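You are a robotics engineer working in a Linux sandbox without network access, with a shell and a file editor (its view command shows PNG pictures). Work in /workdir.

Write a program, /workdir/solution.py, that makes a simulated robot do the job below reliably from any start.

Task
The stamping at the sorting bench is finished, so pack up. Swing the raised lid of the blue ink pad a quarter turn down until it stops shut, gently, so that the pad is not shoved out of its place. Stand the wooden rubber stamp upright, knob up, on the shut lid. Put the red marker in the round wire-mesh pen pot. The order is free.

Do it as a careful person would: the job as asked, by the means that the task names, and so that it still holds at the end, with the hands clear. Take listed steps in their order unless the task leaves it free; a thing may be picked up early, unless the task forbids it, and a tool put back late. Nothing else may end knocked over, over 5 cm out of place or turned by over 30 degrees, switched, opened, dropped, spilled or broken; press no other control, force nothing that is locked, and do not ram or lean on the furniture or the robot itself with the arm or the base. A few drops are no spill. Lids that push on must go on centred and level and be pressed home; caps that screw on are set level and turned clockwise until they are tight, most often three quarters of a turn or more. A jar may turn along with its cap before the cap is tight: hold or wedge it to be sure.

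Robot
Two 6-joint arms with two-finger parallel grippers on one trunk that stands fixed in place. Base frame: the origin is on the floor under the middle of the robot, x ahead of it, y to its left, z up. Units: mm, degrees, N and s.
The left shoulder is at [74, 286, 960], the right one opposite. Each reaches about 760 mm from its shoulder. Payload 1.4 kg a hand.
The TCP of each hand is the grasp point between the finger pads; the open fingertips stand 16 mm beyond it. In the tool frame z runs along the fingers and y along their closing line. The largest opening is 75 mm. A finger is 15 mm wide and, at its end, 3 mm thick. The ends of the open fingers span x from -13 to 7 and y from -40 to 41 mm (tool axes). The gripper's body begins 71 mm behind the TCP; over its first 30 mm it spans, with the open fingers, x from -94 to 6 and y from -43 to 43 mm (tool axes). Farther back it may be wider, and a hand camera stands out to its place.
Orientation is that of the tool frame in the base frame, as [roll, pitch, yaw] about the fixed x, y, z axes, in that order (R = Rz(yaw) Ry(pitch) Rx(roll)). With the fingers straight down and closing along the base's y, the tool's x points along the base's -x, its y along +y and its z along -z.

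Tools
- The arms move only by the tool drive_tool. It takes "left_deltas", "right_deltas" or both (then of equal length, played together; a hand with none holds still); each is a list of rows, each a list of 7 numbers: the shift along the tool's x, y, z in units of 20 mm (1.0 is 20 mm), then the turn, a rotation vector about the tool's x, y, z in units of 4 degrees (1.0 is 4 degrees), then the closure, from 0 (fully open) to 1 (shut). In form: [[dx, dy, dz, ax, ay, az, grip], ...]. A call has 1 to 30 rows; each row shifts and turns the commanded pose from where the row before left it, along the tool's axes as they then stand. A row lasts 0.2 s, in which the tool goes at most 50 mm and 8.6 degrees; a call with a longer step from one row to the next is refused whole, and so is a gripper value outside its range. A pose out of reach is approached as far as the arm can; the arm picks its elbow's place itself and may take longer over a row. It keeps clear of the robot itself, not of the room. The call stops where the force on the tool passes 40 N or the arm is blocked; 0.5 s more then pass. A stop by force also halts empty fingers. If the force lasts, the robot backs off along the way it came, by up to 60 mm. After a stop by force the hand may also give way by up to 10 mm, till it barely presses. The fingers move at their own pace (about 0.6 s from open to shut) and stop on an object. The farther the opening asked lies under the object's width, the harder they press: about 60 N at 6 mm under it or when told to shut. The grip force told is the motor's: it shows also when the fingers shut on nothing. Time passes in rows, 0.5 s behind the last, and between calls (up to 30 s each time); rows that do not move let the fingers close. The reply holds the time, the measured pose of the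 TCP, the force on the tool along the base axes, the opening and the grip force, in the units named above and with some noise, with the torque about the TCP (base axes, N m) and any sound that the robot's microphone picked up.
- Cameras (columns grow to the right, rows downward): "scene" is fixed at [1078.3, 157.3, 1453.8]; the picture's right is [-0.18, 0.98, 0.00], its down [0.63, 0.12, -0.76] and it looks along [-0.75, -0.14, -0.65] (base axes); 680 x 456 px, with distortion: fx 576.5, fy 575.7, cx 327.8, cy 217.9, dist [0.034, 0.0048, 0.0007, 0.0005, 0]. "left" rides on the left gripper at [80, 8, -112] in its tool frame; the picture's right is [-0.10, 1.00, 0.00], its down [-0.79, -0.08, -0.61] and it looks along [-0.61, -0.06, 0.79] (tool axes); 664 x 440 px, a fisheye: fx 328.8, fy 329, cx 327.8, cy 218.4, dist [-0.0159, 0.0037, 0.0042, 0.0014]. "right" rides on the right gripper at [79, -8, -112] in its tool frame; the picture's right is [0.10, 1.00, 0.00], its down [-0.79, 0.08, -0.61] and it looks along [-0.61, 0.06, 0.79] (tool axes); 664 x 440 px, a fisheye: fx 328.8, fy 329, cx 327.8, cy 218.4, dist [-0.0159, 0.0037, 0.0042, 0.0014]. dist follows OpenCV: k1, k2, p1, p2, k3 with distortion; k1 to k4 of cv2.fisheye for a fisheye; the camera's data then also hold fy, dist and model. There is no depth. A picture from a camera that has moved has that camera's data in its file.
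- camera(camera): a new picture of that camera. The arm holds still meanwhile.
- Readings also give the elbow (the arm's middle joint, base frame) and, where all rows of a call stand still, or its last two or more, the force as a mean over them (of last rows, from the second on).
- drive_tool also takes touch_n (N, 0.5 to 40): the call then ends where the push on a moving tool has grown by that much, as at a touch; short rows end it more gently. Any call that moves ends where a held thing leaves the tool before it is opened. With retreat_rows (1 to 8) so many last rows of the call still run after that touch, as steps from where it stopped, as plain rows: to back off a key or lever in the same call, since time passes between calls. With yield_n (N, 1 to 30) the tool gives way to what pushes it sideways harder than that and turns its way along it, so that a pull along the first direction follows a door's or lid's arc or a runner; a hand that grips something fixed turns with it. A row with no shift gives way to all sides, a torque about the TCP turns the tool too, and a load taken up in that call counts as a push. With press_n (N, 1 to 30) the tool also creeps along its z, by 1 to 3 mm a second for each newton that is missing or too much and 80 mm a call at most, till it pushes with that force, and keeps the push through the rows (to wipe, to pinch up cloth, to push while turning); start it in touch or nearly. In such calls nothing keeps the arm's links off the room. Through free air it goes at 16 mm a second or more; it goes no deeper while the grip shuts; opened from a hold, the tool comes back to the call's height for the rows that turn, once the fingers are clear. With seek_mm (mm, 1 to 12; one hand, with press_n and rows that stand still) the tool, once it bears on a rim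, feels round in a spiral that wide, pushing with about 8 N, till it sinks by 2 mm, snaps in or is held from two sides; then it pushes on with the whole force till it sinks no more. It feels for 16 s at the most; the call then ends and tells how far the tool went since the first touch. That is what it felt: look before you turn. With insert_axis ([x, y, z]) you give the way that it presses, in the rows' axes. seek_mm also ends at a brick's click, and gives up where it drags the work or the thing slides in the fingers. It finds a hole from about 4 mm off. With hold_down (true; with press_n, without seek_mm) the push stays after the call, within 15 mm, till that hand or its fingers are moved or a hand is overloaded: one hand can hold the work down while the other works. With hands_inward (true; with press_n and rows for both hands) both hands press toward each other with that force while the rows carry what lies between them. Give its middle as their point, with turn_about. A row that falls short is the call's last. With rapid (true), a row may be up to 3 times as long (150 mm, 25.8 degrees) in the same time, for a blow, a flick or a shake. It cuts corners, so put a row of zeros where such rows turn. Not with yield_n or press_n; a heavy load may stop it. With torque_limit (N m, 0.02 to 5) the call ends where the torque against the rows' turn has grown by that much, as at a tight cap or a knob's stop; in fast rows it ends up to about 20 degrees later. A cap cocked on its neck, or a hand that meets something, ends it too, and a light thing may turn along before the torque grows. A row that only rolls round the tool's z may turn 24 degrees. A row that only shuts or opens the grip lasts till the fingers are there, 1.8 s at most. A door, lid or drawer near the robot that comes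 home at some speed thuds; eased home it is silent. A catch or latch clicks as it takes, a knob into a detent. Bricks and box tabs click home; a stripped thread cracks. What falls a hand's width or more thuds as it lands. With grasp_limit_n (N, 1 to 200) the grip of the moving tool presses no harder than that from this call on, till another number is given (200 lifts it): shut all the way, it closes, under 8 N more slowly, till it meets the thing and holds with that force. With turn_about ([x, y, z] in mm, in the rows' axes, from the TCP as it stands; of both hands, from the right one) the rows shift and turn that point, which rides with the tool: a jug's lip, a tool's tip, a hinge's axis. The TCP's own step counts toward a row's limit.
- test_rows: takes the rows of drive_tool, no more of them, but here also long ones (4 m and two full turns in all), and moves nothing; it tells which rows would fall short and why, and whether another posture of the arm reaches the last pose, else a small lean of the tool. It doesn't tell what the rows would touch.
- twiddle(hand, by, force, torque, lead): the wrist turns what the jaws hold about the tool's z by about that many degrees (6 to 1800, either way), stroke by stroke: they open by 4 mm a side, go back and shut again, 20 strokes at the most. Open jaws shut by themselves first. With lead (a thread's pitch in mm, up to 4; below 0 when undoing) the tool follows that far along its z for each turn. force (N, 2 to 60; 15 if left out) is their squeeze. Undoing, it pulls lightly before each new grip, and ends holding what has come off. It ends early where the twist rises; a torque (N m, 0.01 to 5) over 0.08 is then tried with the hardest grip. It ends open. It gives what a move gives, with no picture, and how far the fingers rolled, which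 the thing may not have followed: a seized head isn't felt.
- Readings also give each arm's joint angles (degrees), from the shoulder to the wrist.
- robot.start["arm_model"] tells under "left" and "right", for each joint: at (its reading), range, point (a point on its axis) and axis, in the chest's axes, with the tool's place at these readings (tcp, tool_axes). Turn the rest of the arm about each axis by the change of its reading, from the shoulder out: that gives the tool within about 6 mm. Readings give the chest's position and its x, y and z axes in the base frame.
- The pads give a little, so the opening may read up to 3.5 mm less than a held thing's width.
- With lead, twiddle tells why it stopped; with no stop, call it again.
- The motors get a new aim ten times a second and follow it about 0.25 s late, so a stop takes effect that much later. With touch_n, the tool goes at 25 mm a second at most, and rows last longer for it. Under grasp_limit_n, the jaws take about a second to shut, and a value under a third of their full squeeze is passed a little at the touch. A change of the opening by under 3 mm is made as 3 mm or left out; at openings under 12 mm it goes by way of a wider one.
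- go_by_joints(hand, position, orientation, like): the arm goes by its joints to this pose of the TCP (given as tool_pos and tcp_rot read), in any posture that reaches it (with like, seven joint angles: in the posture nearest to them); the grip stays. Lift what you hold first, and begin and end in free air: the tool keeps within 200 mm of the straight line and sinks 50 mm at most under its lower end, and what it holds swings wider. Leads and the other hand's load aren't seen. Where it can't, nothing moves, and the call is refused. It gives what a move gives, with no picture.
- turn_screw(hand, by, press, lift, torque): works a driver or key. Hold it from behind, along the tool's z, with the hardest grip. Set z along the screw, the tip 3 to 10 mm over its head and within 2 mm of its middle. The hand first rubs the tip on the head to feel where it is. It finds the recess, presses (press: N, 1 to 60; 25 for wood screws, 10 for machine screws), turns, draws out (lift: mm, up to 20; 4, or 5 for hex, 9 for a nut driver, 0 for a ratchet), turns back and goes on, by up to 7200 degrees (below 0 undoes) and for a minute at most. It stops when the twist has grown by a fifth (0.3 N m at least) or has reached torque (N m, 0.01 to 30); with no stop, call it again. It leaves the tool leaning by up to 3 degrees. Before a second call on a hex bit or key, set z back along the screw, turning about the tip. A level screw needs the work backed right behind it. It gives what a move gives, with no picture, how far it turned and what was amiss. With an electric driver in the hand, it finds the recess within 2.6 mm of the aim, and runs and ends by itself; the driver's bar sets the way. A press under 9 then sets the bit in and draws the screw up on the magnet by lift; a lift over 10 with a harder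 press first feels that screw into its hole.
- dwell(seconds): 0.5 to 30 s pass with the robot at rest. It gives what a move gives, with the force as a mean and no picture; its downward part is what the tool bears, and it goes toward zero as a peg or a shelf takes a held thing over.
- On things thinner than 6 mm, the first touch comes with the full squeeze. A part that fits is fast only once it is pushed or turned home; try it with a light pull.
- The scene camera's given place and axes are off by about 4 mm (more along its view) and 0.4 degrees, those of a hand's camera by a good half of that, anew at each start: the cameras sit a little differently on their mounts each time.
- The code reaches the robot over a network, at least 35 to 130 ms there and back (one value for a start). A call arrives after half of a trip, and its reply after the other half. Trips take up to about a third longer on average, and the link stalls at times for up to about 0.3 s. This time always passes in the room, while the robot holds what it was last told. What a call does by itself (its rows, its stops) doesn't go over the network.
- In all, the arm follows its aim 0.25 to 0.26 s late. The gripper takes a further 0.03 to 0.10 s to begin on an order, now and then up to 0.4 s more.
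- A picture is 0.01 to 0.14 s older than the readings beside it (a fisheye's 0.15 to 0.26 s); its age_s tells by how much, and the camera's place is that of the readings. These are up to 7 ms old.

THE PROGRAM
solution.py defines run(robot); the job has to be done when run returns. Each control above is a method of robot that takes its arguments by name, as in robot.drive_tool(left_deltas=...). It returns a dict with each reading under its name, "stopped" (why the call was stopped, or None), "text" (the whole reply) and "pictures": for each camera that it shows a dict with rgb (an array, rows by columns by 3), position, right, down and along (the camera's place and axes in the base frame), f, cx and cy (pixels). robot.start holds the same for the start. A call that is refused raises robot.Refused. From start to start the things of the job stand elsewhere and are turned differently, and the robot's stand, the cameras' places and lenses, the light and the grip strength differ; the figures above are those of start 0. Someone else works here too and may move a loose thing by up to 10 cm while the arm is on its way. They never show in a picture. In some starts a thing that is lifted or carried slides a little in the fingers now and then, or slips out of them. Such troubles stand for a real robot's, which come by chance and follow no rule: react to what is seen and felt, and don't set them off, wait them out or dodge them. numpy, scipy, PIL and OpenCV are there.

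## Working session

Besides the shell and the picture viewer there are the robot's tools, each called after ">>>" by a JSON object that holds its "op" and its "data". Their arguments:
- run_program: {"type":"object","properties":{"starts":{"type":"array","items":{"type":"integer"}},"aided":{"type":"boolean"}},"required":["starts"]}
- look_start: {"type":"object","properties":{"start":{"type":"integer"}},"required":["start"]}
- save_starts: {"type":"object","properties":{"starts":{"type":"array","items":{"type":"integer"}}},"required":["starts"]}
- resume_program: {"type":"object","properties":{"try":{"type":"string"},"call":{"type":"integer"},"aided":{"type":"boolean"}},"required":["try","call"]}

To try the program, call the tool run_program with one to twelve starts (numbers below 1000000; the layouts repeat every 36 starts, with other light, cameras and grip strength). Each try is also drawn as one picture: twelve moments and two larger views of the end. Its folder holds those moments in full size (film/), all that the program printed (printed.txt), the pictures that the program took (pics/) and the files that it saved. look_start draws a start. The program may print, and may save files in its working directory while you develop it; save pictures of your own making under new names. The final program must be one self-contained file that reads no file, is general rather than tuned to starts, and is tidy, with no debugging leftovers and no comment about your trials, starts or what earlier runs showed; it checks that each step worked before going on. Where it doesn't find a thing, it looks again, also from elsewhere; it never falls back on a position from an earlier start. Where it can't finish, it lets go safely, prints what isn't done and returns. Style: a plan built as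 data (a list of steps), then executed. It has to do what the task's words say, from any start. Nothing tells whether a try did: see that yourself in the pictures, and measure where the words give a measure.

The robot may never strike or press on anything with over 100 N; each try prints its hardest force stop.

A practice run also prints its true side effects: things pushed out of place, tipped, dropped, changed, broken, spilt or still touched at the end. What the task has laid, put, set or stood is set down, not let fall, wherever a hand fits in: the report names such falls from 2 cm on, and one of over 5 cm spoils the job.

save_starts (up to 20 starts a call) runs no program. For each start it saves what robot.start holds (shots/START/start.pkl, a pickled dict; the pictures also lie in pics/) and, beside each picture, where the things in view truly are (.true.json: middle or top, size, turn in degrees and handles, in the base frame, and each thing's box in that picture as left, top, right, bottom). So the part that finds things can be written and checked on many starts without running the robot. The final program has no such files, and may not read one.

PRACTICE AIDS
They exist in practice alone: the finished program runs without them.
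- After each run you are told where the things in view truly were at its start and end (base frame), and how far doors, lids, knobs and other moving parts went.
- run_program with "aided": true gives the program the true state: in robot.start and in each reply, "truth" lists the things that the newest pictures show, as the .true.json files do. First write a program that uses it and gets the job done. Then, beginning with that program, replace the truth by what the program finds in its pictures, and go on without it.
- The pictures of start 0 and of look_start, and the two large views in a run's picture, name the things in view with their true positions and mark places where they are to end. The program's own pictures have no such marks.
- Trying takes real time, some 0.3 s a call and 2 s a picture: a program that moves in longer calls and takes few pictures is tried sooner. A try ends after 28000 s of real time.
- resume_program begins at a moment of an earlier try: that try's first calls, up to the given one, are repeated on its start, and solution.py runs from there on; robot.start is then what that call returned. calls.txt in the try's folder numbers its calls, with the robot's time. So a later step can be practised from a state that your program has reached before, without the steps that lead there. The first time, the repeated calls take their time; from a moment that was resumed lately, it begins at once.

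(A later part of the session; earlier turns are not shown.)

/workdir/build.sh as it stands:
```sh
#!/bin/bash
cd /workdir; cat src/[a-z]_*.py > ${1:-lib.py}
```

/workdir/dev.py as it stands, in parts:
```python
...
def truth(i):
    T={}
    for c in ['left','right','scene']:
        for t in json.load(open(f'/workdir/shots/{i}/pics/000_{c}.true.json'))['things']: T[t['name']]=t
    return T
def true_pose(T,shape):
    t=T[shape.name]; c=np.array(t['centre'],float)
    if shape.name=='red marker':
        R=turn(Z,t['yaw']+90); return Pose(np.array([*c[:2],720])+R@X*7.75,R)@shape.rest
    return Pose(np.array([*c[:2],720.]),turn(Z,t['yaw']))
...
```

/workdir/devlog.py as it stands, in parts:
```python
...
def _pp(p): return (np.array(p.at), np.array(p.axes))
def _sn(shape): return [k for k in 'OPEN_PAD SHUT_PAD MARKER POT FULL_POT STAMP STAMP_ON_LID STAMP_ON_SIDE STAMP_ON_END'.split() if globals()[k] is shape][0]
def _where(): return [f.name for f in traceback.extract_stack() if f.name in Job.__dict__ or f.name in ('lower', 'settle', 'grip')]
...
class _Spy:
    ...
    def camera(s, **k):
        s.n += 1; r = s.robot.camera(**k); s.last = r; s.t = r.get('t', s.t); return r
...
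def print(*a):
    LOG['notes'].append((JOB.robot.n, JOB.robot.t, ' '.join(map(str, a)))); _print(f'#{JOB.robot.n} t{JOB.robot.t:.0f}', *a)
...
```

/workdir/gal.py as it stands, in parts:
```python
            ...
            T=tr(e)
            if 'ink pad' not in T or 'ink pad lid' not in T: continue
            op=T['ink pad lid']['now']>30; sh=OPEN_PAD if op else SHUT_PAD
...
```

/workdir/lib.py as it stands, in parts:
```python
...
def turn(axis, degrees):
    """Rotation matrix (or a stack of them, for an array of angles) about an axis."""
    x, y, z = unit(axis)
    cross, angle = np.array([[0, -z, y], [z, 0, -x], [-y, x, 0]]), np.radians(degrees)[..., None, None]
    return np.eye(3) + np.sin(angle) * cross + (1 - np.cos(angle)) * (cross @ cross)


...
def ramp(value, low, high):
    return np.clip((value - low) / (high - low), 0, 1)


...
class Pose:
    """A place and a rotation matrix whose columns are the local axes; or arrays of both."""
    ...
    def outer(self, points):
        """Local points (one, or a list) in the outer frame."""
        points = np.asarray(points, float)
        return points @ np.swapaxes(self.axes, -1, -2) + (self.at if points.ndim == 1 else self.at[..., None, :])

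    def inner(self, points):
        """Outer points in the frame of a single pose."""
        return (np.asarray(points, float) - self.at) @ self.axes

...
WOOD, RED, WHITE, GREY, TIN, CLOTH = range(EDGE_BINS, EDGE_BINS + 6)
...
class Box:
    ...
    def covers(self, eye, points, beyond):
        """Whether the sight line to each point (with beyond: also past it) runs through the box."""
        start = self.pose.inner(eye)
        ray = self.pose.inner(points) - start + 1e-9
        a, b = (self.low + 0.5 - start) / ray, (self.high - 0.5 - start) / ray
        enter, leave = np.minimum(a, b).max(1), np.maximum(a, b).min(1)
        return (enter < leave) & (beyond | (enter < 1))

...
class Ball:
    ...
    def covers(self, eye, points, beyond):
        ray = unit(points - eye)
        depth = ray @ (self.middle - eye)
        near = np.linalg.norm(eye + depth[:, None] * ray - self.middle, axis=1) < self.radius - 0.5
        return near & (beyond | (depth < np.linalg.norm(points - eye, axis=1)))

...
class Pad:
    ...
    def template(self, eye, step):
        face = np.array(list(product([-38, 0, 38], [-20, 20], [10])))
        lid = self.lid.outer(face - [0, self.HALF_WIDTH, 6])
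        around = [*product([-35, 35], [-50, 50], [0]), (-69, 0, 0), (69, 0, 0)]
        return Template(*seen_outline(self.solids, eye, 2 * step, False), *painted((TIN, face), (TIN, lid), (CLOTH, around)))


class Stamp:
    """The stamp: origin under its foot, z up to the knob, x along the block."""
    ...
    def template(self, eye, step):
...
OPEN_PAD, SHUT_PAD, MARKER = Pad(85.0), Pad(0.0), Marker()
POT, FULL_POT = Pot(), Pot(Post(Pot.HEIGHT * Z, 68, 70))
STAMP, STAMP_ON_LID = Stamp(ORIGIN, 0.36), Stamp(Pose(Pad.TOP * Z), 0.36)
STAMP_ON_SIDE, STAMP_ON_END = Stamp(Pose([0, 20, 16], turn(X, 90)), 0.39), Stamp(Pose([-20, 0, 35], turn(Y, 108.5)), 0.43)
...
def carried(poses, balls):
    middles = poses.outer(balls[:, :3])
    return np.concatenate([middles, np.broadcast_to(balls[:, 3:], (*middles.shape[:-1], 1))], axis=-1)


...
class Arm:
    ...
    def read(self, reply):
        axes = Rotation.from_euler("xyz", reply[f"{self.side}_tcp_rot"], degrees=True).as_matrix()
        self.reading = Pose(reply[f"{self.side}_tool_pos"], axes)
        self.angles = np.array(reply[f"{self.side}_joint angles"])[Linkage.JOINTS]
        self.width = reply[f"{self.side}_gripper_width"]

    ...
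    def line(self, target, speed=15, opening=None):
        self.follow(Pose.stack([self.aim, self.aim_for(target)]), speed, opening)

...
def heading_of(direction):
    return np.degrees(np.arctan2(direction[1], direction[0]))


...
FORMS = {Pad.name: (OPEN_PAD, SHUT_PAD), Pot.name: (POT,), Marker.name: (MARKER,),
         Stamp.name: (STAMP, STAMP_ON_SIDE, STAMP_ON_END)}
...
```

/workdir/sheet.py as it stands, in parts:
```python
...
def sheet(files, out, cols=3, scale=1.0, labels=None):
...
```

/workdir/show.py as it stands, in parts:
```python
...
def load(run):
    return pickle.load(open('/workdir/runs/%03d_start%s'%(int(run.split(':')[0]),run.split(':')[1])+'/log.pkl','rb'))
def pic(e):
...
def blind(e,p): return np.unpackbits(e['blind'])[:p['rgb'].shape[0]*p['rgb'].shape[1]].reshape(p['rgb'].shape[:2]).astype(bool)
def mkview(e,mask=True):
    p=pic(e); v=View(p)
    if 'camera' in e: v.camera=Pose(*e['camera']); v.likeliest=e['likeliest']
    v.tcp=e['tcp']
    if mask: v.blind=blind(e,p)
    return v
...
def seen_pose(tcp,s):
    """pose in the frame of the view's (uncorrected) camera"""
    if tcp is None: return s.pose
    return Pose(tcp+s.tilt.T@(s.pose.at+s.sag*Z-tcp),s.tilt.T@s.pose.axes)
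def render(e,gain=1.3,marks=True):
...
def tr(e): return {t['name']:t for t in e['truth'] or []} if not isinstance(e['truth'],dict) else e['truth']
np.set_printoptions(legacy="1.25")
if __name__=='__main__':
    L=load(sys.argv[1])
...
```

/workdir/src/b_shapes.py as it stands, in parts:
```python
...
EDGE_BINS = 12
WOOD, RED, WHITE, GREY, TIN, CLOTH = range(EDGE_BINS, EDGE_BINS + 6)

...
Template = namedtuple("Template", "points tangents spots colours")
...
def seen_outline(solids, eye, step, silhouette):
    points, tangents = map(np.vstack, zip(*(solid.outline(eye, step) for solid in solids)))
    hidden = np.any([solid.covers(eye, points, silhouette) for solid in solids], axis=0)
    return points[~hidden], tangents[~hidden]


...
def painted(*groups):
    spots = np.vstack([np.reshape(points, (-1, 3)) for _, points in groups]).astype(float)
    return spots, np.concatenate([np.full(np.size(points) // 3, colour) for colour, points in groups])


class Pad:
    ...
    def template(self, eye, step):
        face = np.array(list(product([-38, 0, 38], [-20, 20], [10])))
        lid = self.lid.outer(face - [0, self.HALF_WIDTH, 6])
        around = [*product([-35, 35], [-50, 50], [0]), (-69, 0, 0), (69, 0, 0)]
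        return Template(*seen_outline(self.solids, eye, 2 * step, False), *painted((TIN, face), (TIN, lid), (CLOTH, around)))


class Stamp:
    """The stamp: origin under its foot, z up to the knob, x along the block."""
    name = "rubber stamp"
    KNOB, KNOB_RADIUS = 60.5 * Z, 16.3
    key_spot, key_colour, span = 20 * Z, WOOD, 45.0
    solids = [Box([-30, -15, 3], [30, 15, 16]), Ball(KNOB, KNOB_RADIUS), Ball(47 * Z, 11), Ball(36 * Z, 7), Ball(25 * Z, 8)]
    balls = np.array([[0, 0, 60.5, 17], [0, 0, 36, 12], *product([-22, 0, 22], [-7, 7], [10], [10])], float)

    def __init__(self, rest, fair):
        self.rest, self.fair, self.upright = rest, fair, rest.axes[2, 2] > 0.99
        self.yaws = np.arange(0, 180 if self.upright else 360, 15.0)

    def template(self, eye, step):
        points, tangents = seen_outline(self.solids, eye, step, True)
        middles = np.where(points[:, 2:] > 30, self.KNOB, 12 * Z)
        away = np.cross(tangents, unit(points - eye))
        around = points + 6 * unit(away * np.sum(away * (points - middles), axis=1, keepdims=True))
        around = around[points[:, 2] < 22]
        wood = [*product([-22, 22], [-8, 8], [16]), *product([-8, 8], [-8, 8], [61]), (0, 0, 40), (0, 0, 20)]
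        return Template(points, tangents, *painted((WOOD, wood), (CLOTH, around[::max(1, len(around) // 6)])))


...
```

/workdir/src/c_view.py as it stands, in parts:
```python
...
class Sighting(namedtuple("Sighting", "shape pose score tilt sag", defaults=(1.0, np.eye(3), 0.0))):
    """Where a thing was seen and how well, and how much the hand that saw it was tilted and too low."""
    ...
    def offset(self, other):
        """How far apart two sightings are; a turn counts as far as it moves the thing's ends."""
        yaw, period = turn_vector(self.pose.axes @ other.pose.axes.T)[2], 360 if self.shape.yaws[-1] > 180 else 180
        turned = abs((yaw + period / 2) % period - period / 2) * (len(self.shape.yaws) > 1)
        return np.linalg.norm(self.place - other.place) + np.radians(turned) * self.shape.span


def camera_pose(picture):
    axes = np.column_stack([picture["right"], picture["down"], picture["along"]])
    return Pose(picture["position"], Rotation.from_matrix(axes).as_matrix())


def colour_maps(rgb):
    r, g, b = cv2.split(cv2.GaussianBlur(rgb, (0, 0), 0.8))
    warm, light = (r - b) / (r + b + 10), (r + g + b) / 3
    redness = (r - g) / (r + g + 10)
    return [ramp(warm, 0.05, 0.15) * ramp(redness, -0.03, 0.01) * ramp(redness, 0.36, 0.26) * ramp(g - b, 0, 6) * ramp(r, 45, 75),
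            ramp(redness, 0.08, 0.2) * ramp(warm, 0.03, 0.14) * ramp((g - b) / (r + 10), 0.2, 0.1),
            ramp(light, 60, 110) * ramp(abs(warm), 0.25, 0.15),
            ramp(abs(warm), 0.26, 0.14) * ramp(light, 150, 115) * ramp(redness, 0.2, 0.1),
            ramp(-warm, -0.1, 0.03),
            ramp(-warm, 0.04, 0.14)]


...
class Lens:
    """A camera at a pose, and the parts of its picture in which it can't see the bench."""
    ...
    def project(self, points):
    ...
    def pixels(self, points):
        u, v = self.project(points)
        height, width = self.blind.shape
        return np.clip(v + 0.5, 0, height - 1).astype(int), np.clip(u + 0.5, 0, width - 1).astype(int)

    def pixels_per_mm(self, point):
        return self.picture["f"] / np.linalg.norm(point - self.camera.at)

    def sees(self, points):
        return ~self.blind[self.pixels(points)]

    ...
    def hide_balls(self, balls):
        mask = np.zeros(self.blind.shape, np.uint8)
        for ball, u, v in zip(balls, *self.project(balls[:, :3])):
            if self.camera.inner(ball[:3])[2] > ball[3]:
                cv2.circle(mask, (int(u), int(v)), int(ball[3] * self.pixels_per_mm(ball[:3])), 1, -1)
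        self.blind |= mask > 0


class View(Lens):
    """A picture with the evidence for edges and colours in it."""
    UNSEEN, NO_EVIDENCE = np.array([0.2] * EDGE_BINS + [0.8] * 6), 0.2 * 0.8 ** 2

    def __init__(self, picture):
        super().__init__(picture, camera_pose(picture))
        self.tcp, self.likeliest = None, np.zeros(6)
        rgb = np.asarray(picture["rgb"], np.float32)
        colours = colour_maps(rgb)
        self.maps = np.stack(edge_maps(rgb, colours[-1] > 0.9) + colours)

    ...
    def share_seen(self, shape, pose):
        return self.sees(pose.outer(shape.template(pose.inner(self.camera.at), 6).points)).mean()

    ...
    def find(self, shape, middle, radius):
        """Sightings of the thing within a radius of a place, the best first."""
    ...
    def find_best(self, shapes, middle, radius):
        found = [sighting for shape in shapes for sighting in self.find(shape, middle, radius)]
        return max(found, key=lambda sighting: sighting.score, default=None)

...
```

View /workdir/v/s.png

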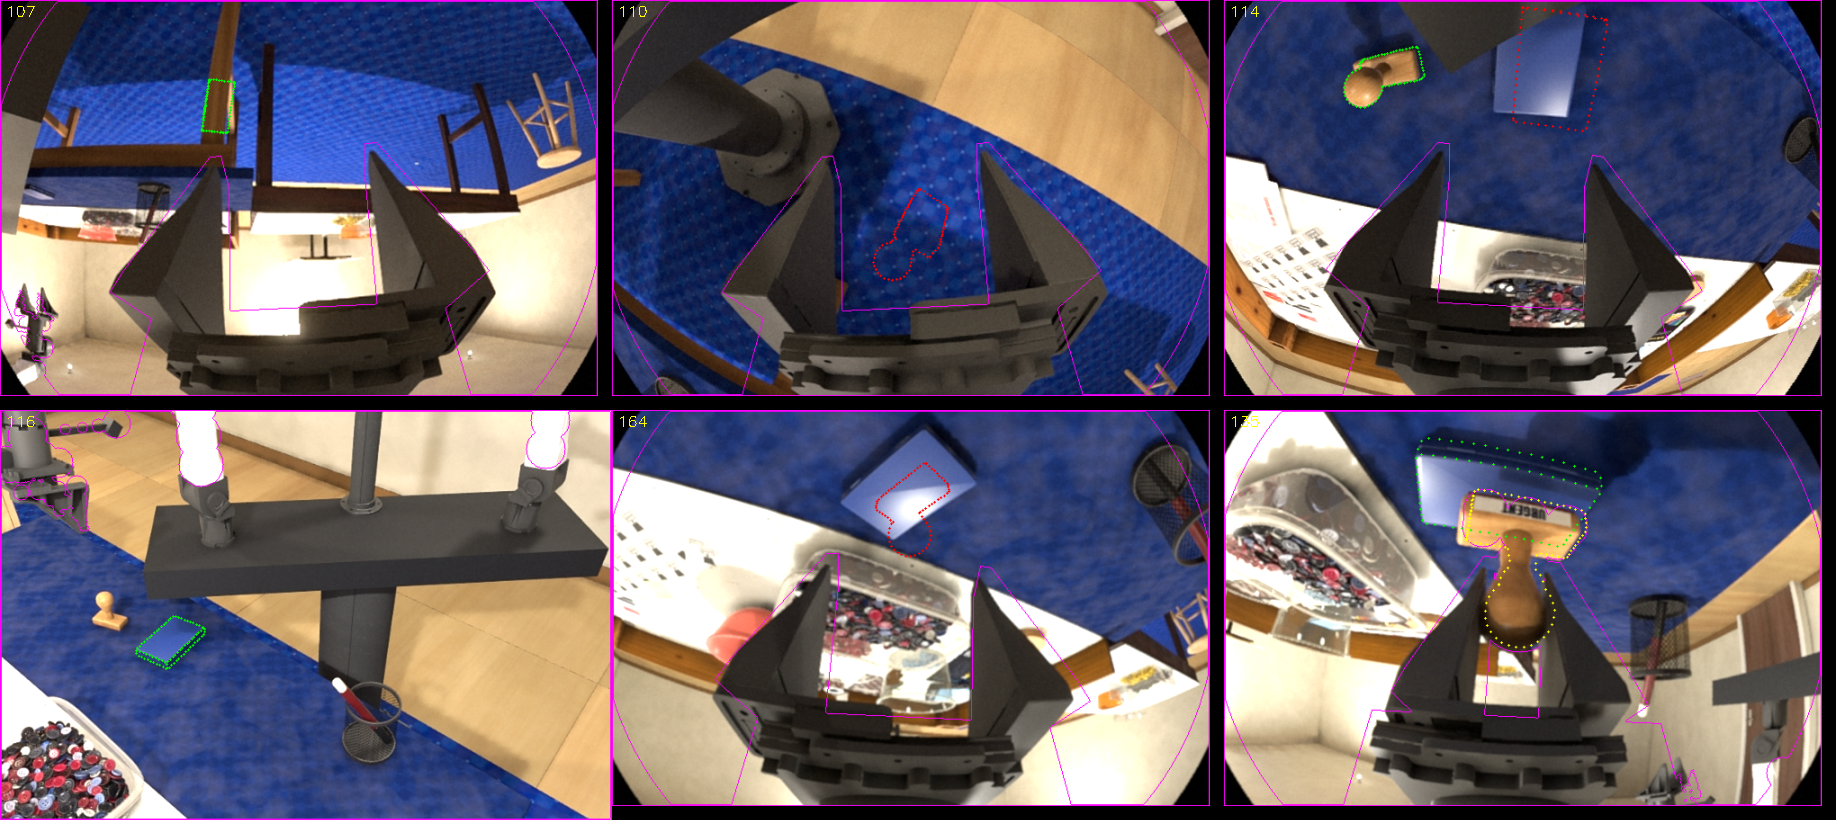

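```bash
cd /workdir && export OMP_NUM_THREADS=1 OPENBLAS_NUM_THREADS=1; python show.py 10:13 finds 0 24 | cut -c1-230; python show.py 10:13 finds 114 135 | cut -c1-200 | grep -v glance; python show.py 10:12 moves 134 136 | cut -c1-100; python -c "
from show import *
B=load('10:12')
print([m['q'] for m in B['moves'] if 132<=m['n']<=137])
A=load('10:13')
E=[e for e in A['views'] if e['n']<24][:1]
import pickle
S=pickle.load(open('shots/0/start.pkl','rb')); print(np.array(S['arm_model']['right']['range']))
ims=[render(E[0])]
for i in (15,32,10,12,21):
    ims.append(cv2.imread(f'shots/{i}/pics/000_scene.png'))
sheet(ims,'v/s.png',cols=3,scale=0.8)
for i in range(36):
    S=pickle.load(open(f'shots/{i}/start.pkl','rb')); p=S['pictures']['scene']; T=truth(i)
    h=heading_of(-np.array(p['along'])); R=turn(Z,-h)
    print(i,np.round(p['position']),round(h),[ (R@(np.array(T[n]['centre'])-p['position']))[:2].round().astype(int).tolist() for n in ('ink pad','rubber stamp','red marker','pen pot') if n in T])
"
```

```text
3 scene do/locate best None share None -> ('OPEN_PAD', [224, -460, 728], 1.42, 'tilt', 0.1, 'sag', 0.0) off None {'OPEN_PAD': 1.42, 'SHUT_PAD': 0.87} 
3 scene do/locate best None share None -> ('POT', [471, -74, 722], 2.53, 'tilt', 0.0, 'sag', 0.1) off None {'POT': 2.53} 
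3 scene do/locate best None share None -> ('MARKER', [411, -333, 727], 2.68, 'tilt', 0.0, 'sag', -0.0) off None {'MARKER': 2.68} 
3 scene do/locate best None share None -> ('STAMP', [141, -521, 740], 0.87, 'tilt', 0.0, 'sag', 0.1) off None {'STAMP': 0.87, 'STAMP_ON_SIDE': 0.41, 'STAMP_ON_END': 0.67} 
5 right do/locate best None share None -> ('STAMP', [132, -537, 740], 0.3, 'tilt', 0.6, 'sag', -0.3) off None {'STAMP': 0.3, 'STAMP_ON_SIDE': 0.18, 'STAMP_ON_END': 0.18} 
7 right do/locate best None share None -> ('STAMP_ON_END', [624, -604, 749], 0.18, 'tilt', 0.4, 'sag', 0.4) off None {'STAMP': -0.05, 'STAMP_ON_SIDE': -0.05, 'STAMP_ON_END': 0.18} 
9 right do/locate best None share None -> ('STAMP_ON_END', [650, -367, 749], 0.24, 'tilt', 1.7, 'sag', 0.9) off None {'STAMP': -0.01, 'STAMP_ON_SIDE': 0.05, 'STAMP_ON_END': 0.24} 
11 right do/locate best None share None -> ('STAMP', [166, 83, 740], 0.28, 'tilt', 0.8, 'sag', -0.2) off None {'STAMP': 0.28, 'STAMP_ON_SIDE': -0.01, 'STAMP_ON_END': 0.15} 
13 right do/locate best None share None -> ('STAMP', [434, -439, 740], 0.18, 'tilt', 0.1, 'sag', 0.5) off None {'STAMP': 0.18, 'STAMP_ON_SIDE': 0.04, 'STAMP_ON_END': 0.17} 
15 right do/locate best None share None -> ('STAMP', [203, 50, 740], 0.31, 'tilt', 0.4, 'sag', 0.1) off None {'STAMP': 0.31, 'STAMP_ON_SIDE': 0.1, 'STAMP_ON_END': 0.11} 
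18 left do/locate best None share None -> ('STAMP', [430, 49, 740], 0.77, 'tilt', 3.4, 'sag', -1.0) off None {'STAMP': 0.77, 'STAMP_ON_SIDE': 0.11, 'STAMP_ON_END': 0.55} 
20 left do/locate best None share None -> ('STAMP', [389, 44, 740], 0.99, 'tilt', 4.3, 'sag', 2.5) off None {'STAMP': 0.99, 'STAMP_ON_SIDE': 0.45, 'STAMP_ON_END': 0.77} 
22 left do/locate best None share None -> ('STAMP', [301, 447, 740], 1.26, 'tilt', 0.8, 'sag', -1.0) off None {'STAMP': 1.26, 'STAMP_ON_SIDE': 0.27, 'STAMP_ON_END': 0.31} 
114 right check_stamp/look again STAMP_ON_LID share 1.0 -> ('STAMP_ON_LID', [136, -538, 755], 2.14, 'tilt', 6.2, 'sag', -4.4) off 218 {'STAMP_ON_LID': 2.14, 'STAMP_ON_SIDE': 0.42} 
114 right check_stamp/look again SHUT_PAD share 1.0 -> None off None {'SHUT_PAD': 0.7} 
116 scene do/locate best None share None -> ('SHUT_PAD', [211, -398, 728], 1.17, 'tilt', 0.0, 'sag', 0.1) off None {'OPEN_PAD': 0.84, 'SHUT_PAD': 1.17} 
118 right do/locate best None share None -> ('SHUT_PAD', [194, -409, 728], 0.95, 'tilt', 4.4, 'sag', 0.1) off None {'OPEN_PAD': 0.6, 'SHUT_PAD': 0.95} 
120 right do/locate best None share None -> ('OPEN_PAD', [465, -467, 728], 0.8, 'tilt', 3.3, 'sag', 3.9) off None {'OPEN_PAD': 0.8, 'SHUT_PAD': 0.46} 
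122 right do/locate best None share None -> ('SHUT_PAD', [316, -165, 728], 0.9, 'tilt', 7.3, 'sag', 1.4) off None {'OPEN_PAD': 0.82, 'SHUT_PAD': 0.9} 
124 right do/locate best None share None -> ('SHUT_PAD', [469, -403, 728], 0.38, 'tilt', 1.5, 'sag', 2.8) off None {'OPEN_PAD': 0.31, 'SHUT_PAD': 0.38} 
126 right do/locate best None share None -> ('SHUT_PAD', [737, 67, 728], 0.68, 'tilt', 8.1, 'sag', 2.2) off None {'OPEN_PAD': 0.67, 'SHUT_PAD': 0.68} 
128 right do/locate best None share None -> ('OPEN_PAD', [672, 264, 728], 0.63, 'tilt', 4.4, 'sag', 2.6) off None {'OPEN_PAD': 0.63, 'SHUT_PAD': 0.58} 
131 left do/locate best None share None -> ('OPEN_PAD', [384, -60, 728], 0.91, 'tilt', 2.7, 'sag', 1.0) off None {'OPEN_PAD': 0.91, 'SHUT_PAD': 0.56} 
133 left do/locate best None share None -> ('OPEN_PAD', [397, -61, 728], 1.27, 'tilt', 1.4, 'sag', -1.2) off None {'OPEN_PAD': 1.27, 'SHUT_PAD': 0.56} 
134 231.5 r 8 do/set_down/travel [591.2, -126.5, 807.9] lag [-2.6, -2.5, -5.7] 1.0 F [-14, -2, 0] w 
136 234.2 r 3 do/set_down/settle [603.9, -120.6, 812.5] lag [-11.5, -15.0, -7.5] 2.6 F [-5, -1, 1] w
[[17.9, 33.5, 0.0, 103.8, 20.4, 68.9, -40.6], [12.5, 65.0, 0.0, 45.9, 52.4, 58.6, -59.8], [13.0, 75.4, 0.0, 24.0, 64.7, 59.2, -59.8], [13.2, 76.8, 0.0, 21.3, 66.2, 59.2, -59.5]]
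[[-148.  173.]
 [ -88.  118.]
 [   0.    0.]
 [   2.  175.]
 [ -88.   88.]
 [   2.  178.]
 [-118.  118.]]
0 [1078.  157. 1454.] 11 [[-663, -201], [-574, -288], [-523, -6], [-612, 269]]
1 [ 939.  374. 1441.] 28 [[-572, -227], [-735, -277], [-505, -147], [-507, 119]]
2 [ 812.  404. 1537.] 39 [[-449, -213], [-768, -331], [-413, -113], [-416, 87]]
3 [ 298.  676. 1432.] 96 [[-704, -82], [-721, 25], [-587, -102], [-449, -170]]
4 [ 948.  117. 1520.] 8 [[-548, -197], [-662, -293], [-487, 6], [-441, 192]]
5 [ 867.  116. 1524.] 9 [[-361, -98], [-524, -144], [-358, -3], [-282, 92]]
6 [ 941.  220. 1340.] 21 [[-556, -110], [-666, -247], [-503, 19], [-469, 123]]
7 [ 895.  -19. 1432.] -1 [[-476, -111], [-566, -151], [-430, 20], [-396, 106]]
8 [1017.  109. 1425.] 11 [[-541, -215], [-733, -247], [-503, 45], [-612, 190]]
9 [ 916.  192. 1459.] 12 [[-469, -194], [-668, -258], [-459, 7], [-499, 189]]
10 [ 920. -525. 1348.] -45 [[-496, 33], [-543, -142], [-557, 118], [-823, 179]]
11 [ 844.  425. 1559.] 35 [[-599, -243], [-743, -373], [-441, -142], [-431, 133]]
12 [ 543.  457. 1547.] 69 [[-501, -261], [-808, -231], [-414, -182], [-365, -23]]
13 [1018. -237. 1452.] -5 [[-772, -290], [-850, -360], [-605, -143], [-564, 117]]
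14 [ 794.  365. 1587.] 41 [[-593, -293], [-667, -133], [-414, -51], [-490, 103]]
15 [1050.   50. 1353.] 8 [[-749, -328], [-848, -398], [-653, -253], [-554, 18]]
16 [1091.   86. 1360.] 9 [[-545, -122], [-710, -240], [-525, 51], [-620, 197]]
17 [ 988.  -67. 1590.] -17 [[-474, -207], [-608, -139], [-503, 28], [-511, 208]]
18 [ 989. -104. 1377.] -6 [[-549, -132], [-628, -293], [-533, 50], [-662, 170]]
19 [ 984.   23. 1481.] 7 [[-500, -93], [-671, -256], [-461, 92], [-616, 204]]
20 [ 332. -875. 1502.] -81 [[-445, 16], [-375, -108], [-531, 157], [-803, 252]]
21 [ 964.  273. 1545.] 21 [[-468, -157], [-584, -322], [-451, -59], [-434, 230]]
22 [ 749.  471. 1523.] 47 [[-500, -175], [-660, -105], [-428, -77], [-340, 30]]
23 [1069.  124. 1405.] 11 [[-598, -251], [-746, -281], [-517, -24], [-641, 95]]
24 [ 980.  489. 1354.] 35 [[-685, -255], [-840, -265], [-547, -149], [-542, 113]]
25 [ 518. -618. 1635.] -68 [[-403, 171], [-413, -65], [-693, 216], [-848, 304]]
26 [ 762.  331. 1477.] 36 [[-452, -138], [-641, -167], [-362, -78], [-494, 33]]
27 [ 874.  340. 1444.] 35 [[-526, -171], [-725, -121], [-486, -69], [-464, 50]]
28 [1095.  -53. 1528.] -2 [[-445, -218], [-558, -171], [-532, 38], [-526, 222]]
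29 [1032. -214. 1439.] -8 [[-542, -87], [-676, -70], [-548, 197], [-557, 282]]
30 [ 914.   40. 1564.] 3 [[-349, -118], [-570, -91], [-398, 33], [-487, 134]]
31 [ 929.  826. 1604.] 54 [[-1062, -296], [-1209, -198], [-866, -125], [-693, 39]]
32 [1018.  158. 1377.] 14 [[-494, -133], [-783, -297], [-513, 21], [-495, 179]]
33 [1315. -175. 1582.] -6 [[-870, -44], [-875, -250], [-814, 96], [-841, 226]]
34 [ 773. -147. 1556.] -13 [[-366, 25], [-294, -147], [-358, 174], [-525, 159]]
35 [ 962.   97. 1419.] 9 [[-463, -58], [-561, -239], [-490, 83], [-461, 184]]
```

View /workdir/v/s.png

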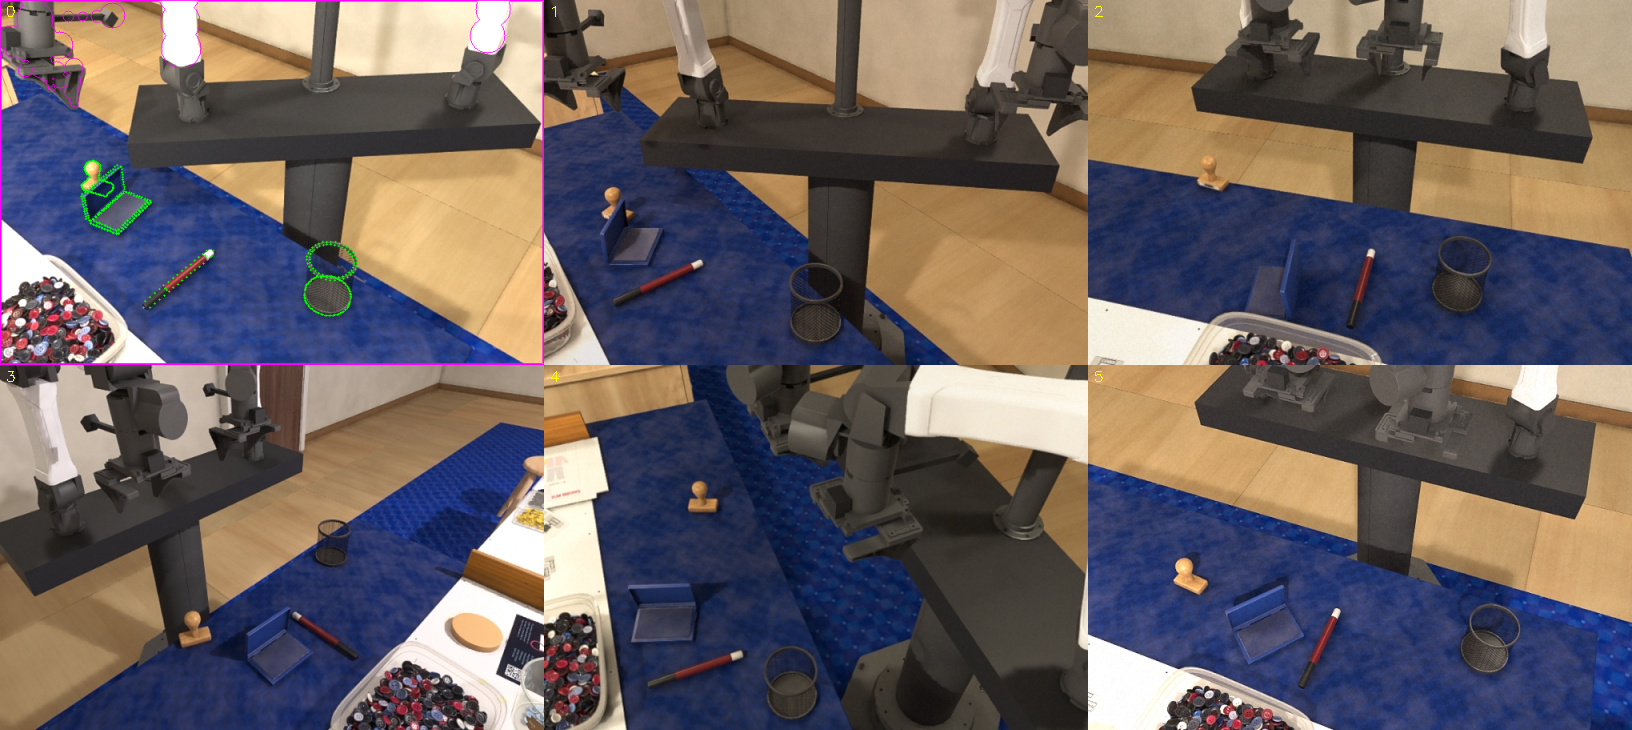

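```bash
cd /workdir && export OMP_NUM_THREADS=1 OPENBLAS_NUM_THREADS=1; cat > data.py <<'EOF'
from show import *
def entries(pattern=('009*','01*','02*','03*')):
    for d in sorted(sum((glob.glob('/workdir/runs/'+p) for p in pattern),[])):
        try: L=pickle.load(open(d+'/log.pkl','rb'))
        except FileNotFoundError: continue
        for e in L['views']:
            if e['truth']: yield d.split('/')[-1].replace('_start',':').lstrip('0'),e
def shots():
    for i in range(36):
        p=dict(pickle.load(open(f'/workdir/shots/{i}/start.pkl','rb'))['pictures']['scene']); b=Lens(p,camera_pose(p)).blind
        p['rgb']=cv2.imencode('.png',np.asarray(p['rgb'],np.uint8))[1]
        T=truth(i); T.setdefault('ink pad lid',{'now':85})
        yield f's:{i}',dict(n=0,cam='scene',picture=p,tcp=None,blind=np.packbits(b),truth=T,where=['shot'])
def state(T,name):
    """true (shape,pose) if at rest in a known form"""
    if name not in T: return None
    t=T[name]
    if name=='ink pad':
        if 'ink pad lid' not in T: return None
        a=T['ink pad lid']['now']; sh=OPEN_PAD if 65<a<100 else SHUT_PAD if a<3 else None
        return sh and (sh,true_pose(T,sh))
    if name=='rubber stamp':
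        z=t['foot_top_z'][0]
        if t['tilt']<3 and abs(z-720)<2: return STAMP,true_pose(T,STAMP)
        if t['tilt']<3 and abs(z-735)<2: return STAMP_ON_LID,true_pose(T,STAMP)@STAMP_ON_LID.rest
        return None
    if name=='red marker': return (MARKER,true_pose(T,MARKER)) if t['tilt']>85 and t['centre'][2]<730 else None
    return POT,true_pose(T,POT)
EOF
cat > t_col.py <<'EOF'
from data import *
from multiprocessing import Pool
def one(x):
    key,e=x; st=state(tr(e),'ink pad')
    if not st: return
    sh,pose=st; v=mkview(e)
    if v.share_seen(sh,pose)<0.8 or (e['cam']!='scene' and np.linalg.norm(v.camera.at-pose.at)>420): return
    f=[s for s in v.find(sh,pose.outer(sh.key_spot),30) if s.offset(Sighting(sh,pose))<35]
    if not f: return
    P=seen_pose(v.tcp,f[0]); rgb=cv2.GaussianBlur(np.asarray(v.picture['rgb'],np.float32),(0,0),1.2)
    cloth=np.median(rgb[(v.maps[CLOTH]>0.9)],axis=0)
    face=np.array(list(product([-36,-18,0,18,36],[-18,0,18],[10 if sh is OPEN_PAD else 15])),float)
    eye=P.inner(v.camera.at)
    if sh is OPEN_PAD: face=face[~sh.solids[2].covers(eye,face,False)]
    def samp(pts):
        w=P.outer(pts); w=w[v.sees(w)]; return rgb[v.pixels(w)]
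    around=np.array([*product([-35,0,35],[-52,52],[0]),(-70,0,0),(70,0,0)],float); around=around[~np.any([s.covers(eye,around,False) for s in sh.solids],axis=0)]
    return key,e['n'],e['cam']=='scene',sh is OPEN_PAD,cloth,samp(face) if len(face) else np.zeros((0,3)),samp(around)
if __name__=='__main__':
    R=[r for r in Pool(2).map(one,[*entries(),*shots()],8) if r]; pickle.dump(R,open('v/col.pkl','wb')); print(len(R))
EOF
time python t_col.py; cat > t_col2.py <<'EOF'
import pickle,numpy as np,cv2
R=pickle.load(open('v/col.pkl','rb'))
def feat(c): c=np.atleast_2d(c); return (c[:,2]-c[:,0])/(c[:,2]+c[:,0]+10), c.mean(1)
im=np.full((500,1400,3),255,np.uint8)
for key,n,scene,op,cloth,face,around in R:
    b0,l0=feat(cloth)
    for pts,col in ((around,(0,170,0)),(face,(0,0,255) if op else (255,0,0))):
        if not len(pts): continue
        b,l=feat(pts)
        for x,y in zip(b/b0,np.log2(l/l0)): cv2.circle(im,(int(700*scene+100+400*x),int(300-100*y)),1,col,-1)
for o in (0,700):
    for x in (0,.25,.5,.75,1,1.25): cv2.line(im,(int(o+100+400*x),0),(int(o+100+400*x),500),(200,200,200)); cv2.putText(im,str(x),(int(o+100+400*x),490),0,.4,(0,0,0))
    for y in (-1,0,.5,1,2): cv2.line(im,(o,int(300-100*y)),(o+700,int(300-100*y)),(200,200,200)); cv2.putText(im,str(y),(o+2,int(300-100*y)),0,.4,(0,0,0))
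cv2.imwrite('v/s.png',im)
for sc in (0,1): print(np.percentile([np.r_[feat(r[4])] for r in R if r[2]==sc],[0,10,50,90,100],axis=0).T.round(2))
EOF
python t_col2.py
```

```text
239
[[ 0.33  0.38  0.42  0.47  0.51]
 [35.85 43.45 53.59 67.99 91.59]]
[[ 0.36  0.38  0.42  0.46  0.5 ]
 [39.56 51.27 65.31 74.56 76.48]]
real	2m12.453s
user	4m5.459s
sys	0m8.649s
```

View /workdir/v/s.png

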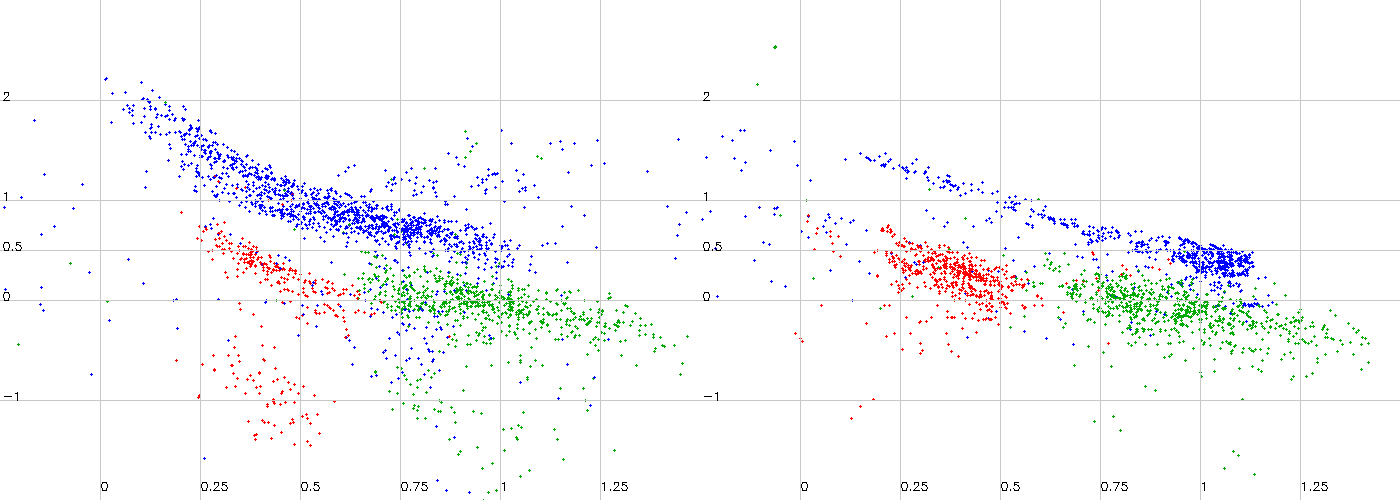

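```bash
cd /workdir && export OMP_NUM_THREADS=1 OPENBLAS_NUM_THREADS=1; cat > bench.py <<'EOF'
"""bench.py name tag [every] : best true and best false score round the true place"""
from data import *
from multiprocessing import Pool
NAME={'pad':'ink pad','stamp':'rubber stamp','marker':'red marker','pot':'pen pot'}[sys.argv[1]]
def sn(shape): return [k for k in 'OPEN_PAD SHUT_PAD MARKER POT FULL_POT STAMP STAMP_ON_LID STAMP_ON_SIDE STAMP_ON_END'.split() if getattr(lib,k) is shape][0]
def one(x):
    key,e=x; T=tr(e); st=state(T,NAME)
    if not st: return
    sh,pose=st; p=pic(e); l=Lens(p,Pose(*e['camera']) if 'camera' in e else camera_pose(p)); l.blind=blind(e,p)
    share=View.share_seen(l,sh,pose)
    if share<0.55 or (e['cam']!='scene' and np.linalg.norm(l.camera.at-pose.at)>450): return
    v=mkview(e); t=Sighting(sh,pose)
    if NAME=='ink pad' and (s:=state(T,'rubber stamp')) and s[0] is STAMP_ON_LID: v.hide_balls(carried(s[1],Stamp.balls))
    forms=FORMS[NAME] if sh is not STAMP_ON_LID else (STAMP_ON_LID,STAMP_ON_SIDE)
    F=[s for f in forms for s in v.find(f,t.place,130)]
    good=lambda s: s.shape is sh and s.offset(t)<(45 if e['cam']!='scene' else 25)
    pos=max([s for s in F if good(s)],key=lambda s:s.score,default=None)
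    near=lambda s: np.linalg.norm(s.place-t.place)<40
    form=max([s.score for s in F if s.shape is not sh],default=0)
    far=max([s.score for s in F if s.shape is sh and not good(s) and (pos is None or s.offset(pos)>25)],default=0)
    return dict(key=key,n=e['n'],scene=e['cam']=='scene',shape=sn(sh),share=share,pos=pos.score if pos else 0,form=form,far=far,where=e['where'][-1],err=pos and pos.offset(t))
def report(R):
    for shape,scene in sorted({(r['shape'],r['scene']) for r in R}):
        Q=[r for r in R if r['shape']==shape and r['scene']==scene]; g=lambda k: np.array([r[k] for r in Q])
        print(shape,'scene' if scene else 'hand',len(Q),'pos',np.percentile(g('pos'),[0,5,25,50]).round(2),'form',np.percentile(g('form'),[50,95,100]).round(2),'far',np.percentile(g('far'),[50,95,100]).round(2),
              'margin',np.percentile(g('pos')-np.maximum(g('form'),g('far')),[0,5,25]).round(2),'err',np.percentile([r['err'] or 0 for r in Q],[50,95]).round(1))
        print('    worst',[(r['key'],r['n'],round(r['pos'],2),round(r['form'],2),round(r['far'],2)) for r in sorted(Q,key=lambda r:r['pos']-max(r['form'],r['far'],0.7))[:4]])
if __name__=='__main__':
    every=int(sys.argv[3]) if len(sys.argv)>3 else 1
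    R=[r for r in Pool(2).map(one,[*entries(),*shots()][::every],4) if r]; pickle.dump(R,open(f'v/b_{sys.argv[1]}_{sys.argv[2]}.pkl','wb')); report(R)
EOF
time python bench.py pad old
```

```text
OPEN_PAD hand 32 pos [1.23 1.25 1.49 1.56] form [1.17 1.43 1.46] far [0.94 1.24 1.27] margin [-0.12 -0.06  0.13] err [ 7.4 12. ]
    worst [('10:13', 25, 1.31, 1.42, 1.1), ('10:13', 27, 1.38, 1.46, 1.13), ('10:13', 32, 1.24, 1.28, 0.88), ('10:13', 29, 1.36, 1.32, 0.98)]
OPEN_PAD scene 48 pos [1.1  1.18 1.41 1.51] form [0.86 1.14 1.28] far [0.81 1.11 1.41] margin [0.27 0.38 0.48] err [ 7.8 13.5]
    worst [('s:16', 0, 1.49, 1.13, 1.22), ('s:34', 0, 1.72, 1.28, 1.41), ('s:20', 0, 1.31, 0.93, 0.83), ('s:15', 0, 1.18, 0.79, 0.53)]
SHUT_PAD hand 133 pos [0.   0.49 1.12 1.25] form [0.91 1.29 1.41] far [0.72 1.1  1.5 ] margin [-1.5  -0.35  0.03] err [ 7.8 29.2]
    worst [('10:12', 128, 0, 0.95, 1.5), ('10:10', 37, 0, 0.96, 0.7), ('10:10', 83, 0, 0.92, 0.74), ('9:7', 33, 0, 0.6, 0.84)]
SHUT_PAD scene 65 pos [0.   0.33 0.87 1.16] form [0.7  0.86 0.97] far [0.55 0.71 0.72] margin [-0.4  -0.21  0.21] err [ 6.3 14.8]
    worst [('9:3', 71, 0, 0.21, 0.4), ('9:1', 107, 0.23, 0.48, 0.36), ('9:1', 119, 0.26, 0.48, 0.37), ('9:8', 101, 0.31, 0.42, 0.41)]
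real	5m3.656s
user	9m36.331s
sys	0m9.198s
```

```bash
cd /workdir && export OMP_NUM_THREADS=1 OPENBLAS_NUM_THREADS=1; python - <<'EOF'
import re
p='src/b_shapes.py'; s=open(p).read()
s=s.replace("WOOD, RED, WHITE, GREY, TIN, CLOTH = range(EDGE_BINS, EDGE_BINS + 6)","WOOD, RED, WHITE, GREY, TIN, FELT, LID, CLOTH = COLOURS = range(EDGE_BINS, EDGE_BINS + 8)")
old=s[s.index("        face = np.array(list(product([-38, 0, 38], [-20, 20], [10])))"):s.index("class Stamp:")]
new='''        face = np.array(list(product([-36, -12, 12, 36], [-18, 18], [10.0])))
        lid = self.lid.outer(face - [0, self.HALF_WIDTH, 3])
        around = [*product([-35, 35], [-50, 50], [0]), (-69, 0, 0), (69, 0, 0)]
        faces = [(FELT, face[~self.solids[-1].covers(eye, face, False)]), (TIN, lid[::2])] if self.lid_angle else [(LID, lid)]
        return Template(*seen_outline(self.solids, eye, 2 * step, False), *painted(*faces, (CLOTH, around)))


'''
s=s.replace(old,new); open(p,'w').write(s)
p='src/c_view.py'; s=open(p).read()
s=s.replace('''    redness = (r - g) / (r + g + 10)
''','''    redness = (r - g) / (r + g + 10)
    cloth = abs(warm + 0.42) <= max(0.2, np.percentile(abs(warm + 0.42), 2))
    blueness, glow = warm / np.median(warm[cloth]), np.log2((light + 1) / np.median(light[cloth] + 1))
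    tin, bluish = ramp(-warm, -0.1, 0.03), ramp(blueness, 0.03, 0.15)
''')
s=s.replace('''            ramp(-warm, -0.1, 0.03),
''','''            tin,
            bluish * (0.3 + 0.7 * ramp(blueness, 0.75, 0.55) * ramp(glow + 1.5 * blueness, 1.5, 1.2)),
            tin * (0.3 + 0.7 * bluish * ramp(glow + 0.8 * blueness, 0.85, 1.1)),
''')
s=s.replace("[0.8] * 6","[0.8] * len(COLOURS)")
open(p,'w').write(s)
EOF
./build.sh; time python bench.py pad a
```

```text
OPEN_PAD hand 32 pos [0.93 1.01 1.31 1.55] form [0.35 0.65 0.72] far [0.89 1.22 1.3 ] margin [0.05 0.13 0.39] err [ 6.8 12. ]
    worst [('10:13', 32, 0.93, 0.38, 0.88), ('9:8', 7, 1.42, 0.59, 1.29), ('10:13', 27, 1.24, 0.72, 1.11), ('10:13', 25, 1.23, 0.71, 1.07)]
OPEN_PAD scene 48 pos [0.   1.14 1.41 1.5 ] form [0.24 0.85 1.05] far [0.7  1.11 1.41] margin [-0.54  0.36  0.54] err [ 7.6 13. ]
    worst [('s:15', 0, 0, 0.17, 0.54), ('s:16', 0, 1.49, 0.29, 1.21), ('s:34', 0, 1.72, 0.28, 1.41), ('s:32', 0, 1.02, 0.13, 0.57)]
SHUT_PAD hand 133 pos [0.   0.25 0.97 1.21] form [0.84 1.26 1.38] far [0.47 1.04 1.49] margin [-1.49 -0.5   0.08] err [ 7.8 22.6]
    worst [('10:12', 128, 0, 0.98, 1.49), ('10:10', 37, 0, 0.96, 0.66), ('10:10', 83, 0, 0.92, 0.62), ('9:7', 96, 0, 0.89, 0.06)]
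SHUT_PAD scene 65 pos [0.   0.22 0.67 1.03] form [0.47 0.82 0.85] far [0.   0.47 0.71] margin [-0.4  -0.21  0.12] err [ 6.4 14.5]
    worst [('9:3', 71, 0, 0.16, 0.01), ('9:1', 107, 0.14, 0.42, 0.12), ('9:6', 96, 0.19, 0.35, 0.18), ('9:1', 119, 0.2, 0.48, 0.09)]
real	4m53.498s
user	9m21.903s
sys	0m9.533s
```

```bash
cd /workdir && export OMP_NUM_THREADS=1 OPENBLAS_NUM_THREADS=1; cat > bview.py <<'EOF'
"""bview.py name tag filter sortkey count: best fit of each form"""
from data import *
NAME={'pad':'ink pad','stamp':'rubber stamp','marker':'red marker','pot':'pen pot'}[sys.argv[1]]
R=pickle.load(open(f'v/b_{sys.argv[1]}_{sys.argv[2]}.pkl','rb'))
Q=sorted([r for r in R if eval(sys.argv[3],dict(r))],key=lambda r:eval(sys.argv[4],dict(r)))[:int(sys.argv[5])]
want={(r['key'],r['n']):r for r in Q}; out={}
for key,e in [*entries(),*shots()]:
    if (key,e['n']) in want:
        r=want[key,e['n']]; v=mkview(e); sh,pose=state(tr(e),NAME); t=Sighting(sh,pose)
        im=np.clip(v.picture['rgb'][:,:,::-1]*1.3,0,255).astype(np.uint8).copy(); im[v.blind]=im[v.blind]//2+np.array([40,0,40],np.uint8)
        u,w=v.project(t.place); rad=max(40,1.7*max(sh.span,60)*v.pixels_per_mm(t.place)); size=300; s=size/(2*rad)
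        im=cv2.warpAffine(im,np.array([[s,0,size/2-s*u],[0,s,size/2-s*w]],float),(size,size),flags=cv2.INTER_CUBIC)
        for k,f in enumerate(FORMS[NAME] if sh is not STAMP_ON_LID else (STAMP_ON_LID,STAMP_ON_SIDE)):
            b=v.find_best([f],t.place,130)
            if b:
                P=seen_pose(v.tcp,b); col=(0,255,0) if f is sh else [(0,0,255),(0,160,255),(255,0,255)][k]
                for a,c in zip(*v.project(P.outer(f.template(P.inner(v.camera.at),3.5).points))): cv2.circle(im,(int(s*(a-u)+size/2),int(s*(c-w)+size/2)),1,col,-1)
        out[key,e['n']]=im
sheet([out[k] for k in want],'v/s.png',cols=6,labels=[f"{r['key']} #{r['n']} p{r['pos']:.2f} f{r['form']:.2f} x{r['far']:.2f}" for r in Q])
EOF
python bview.py pad a "shape=='SHUT_PAD' and not scene" "pos-max(form,far)" 24
```

```text
(no output)
```

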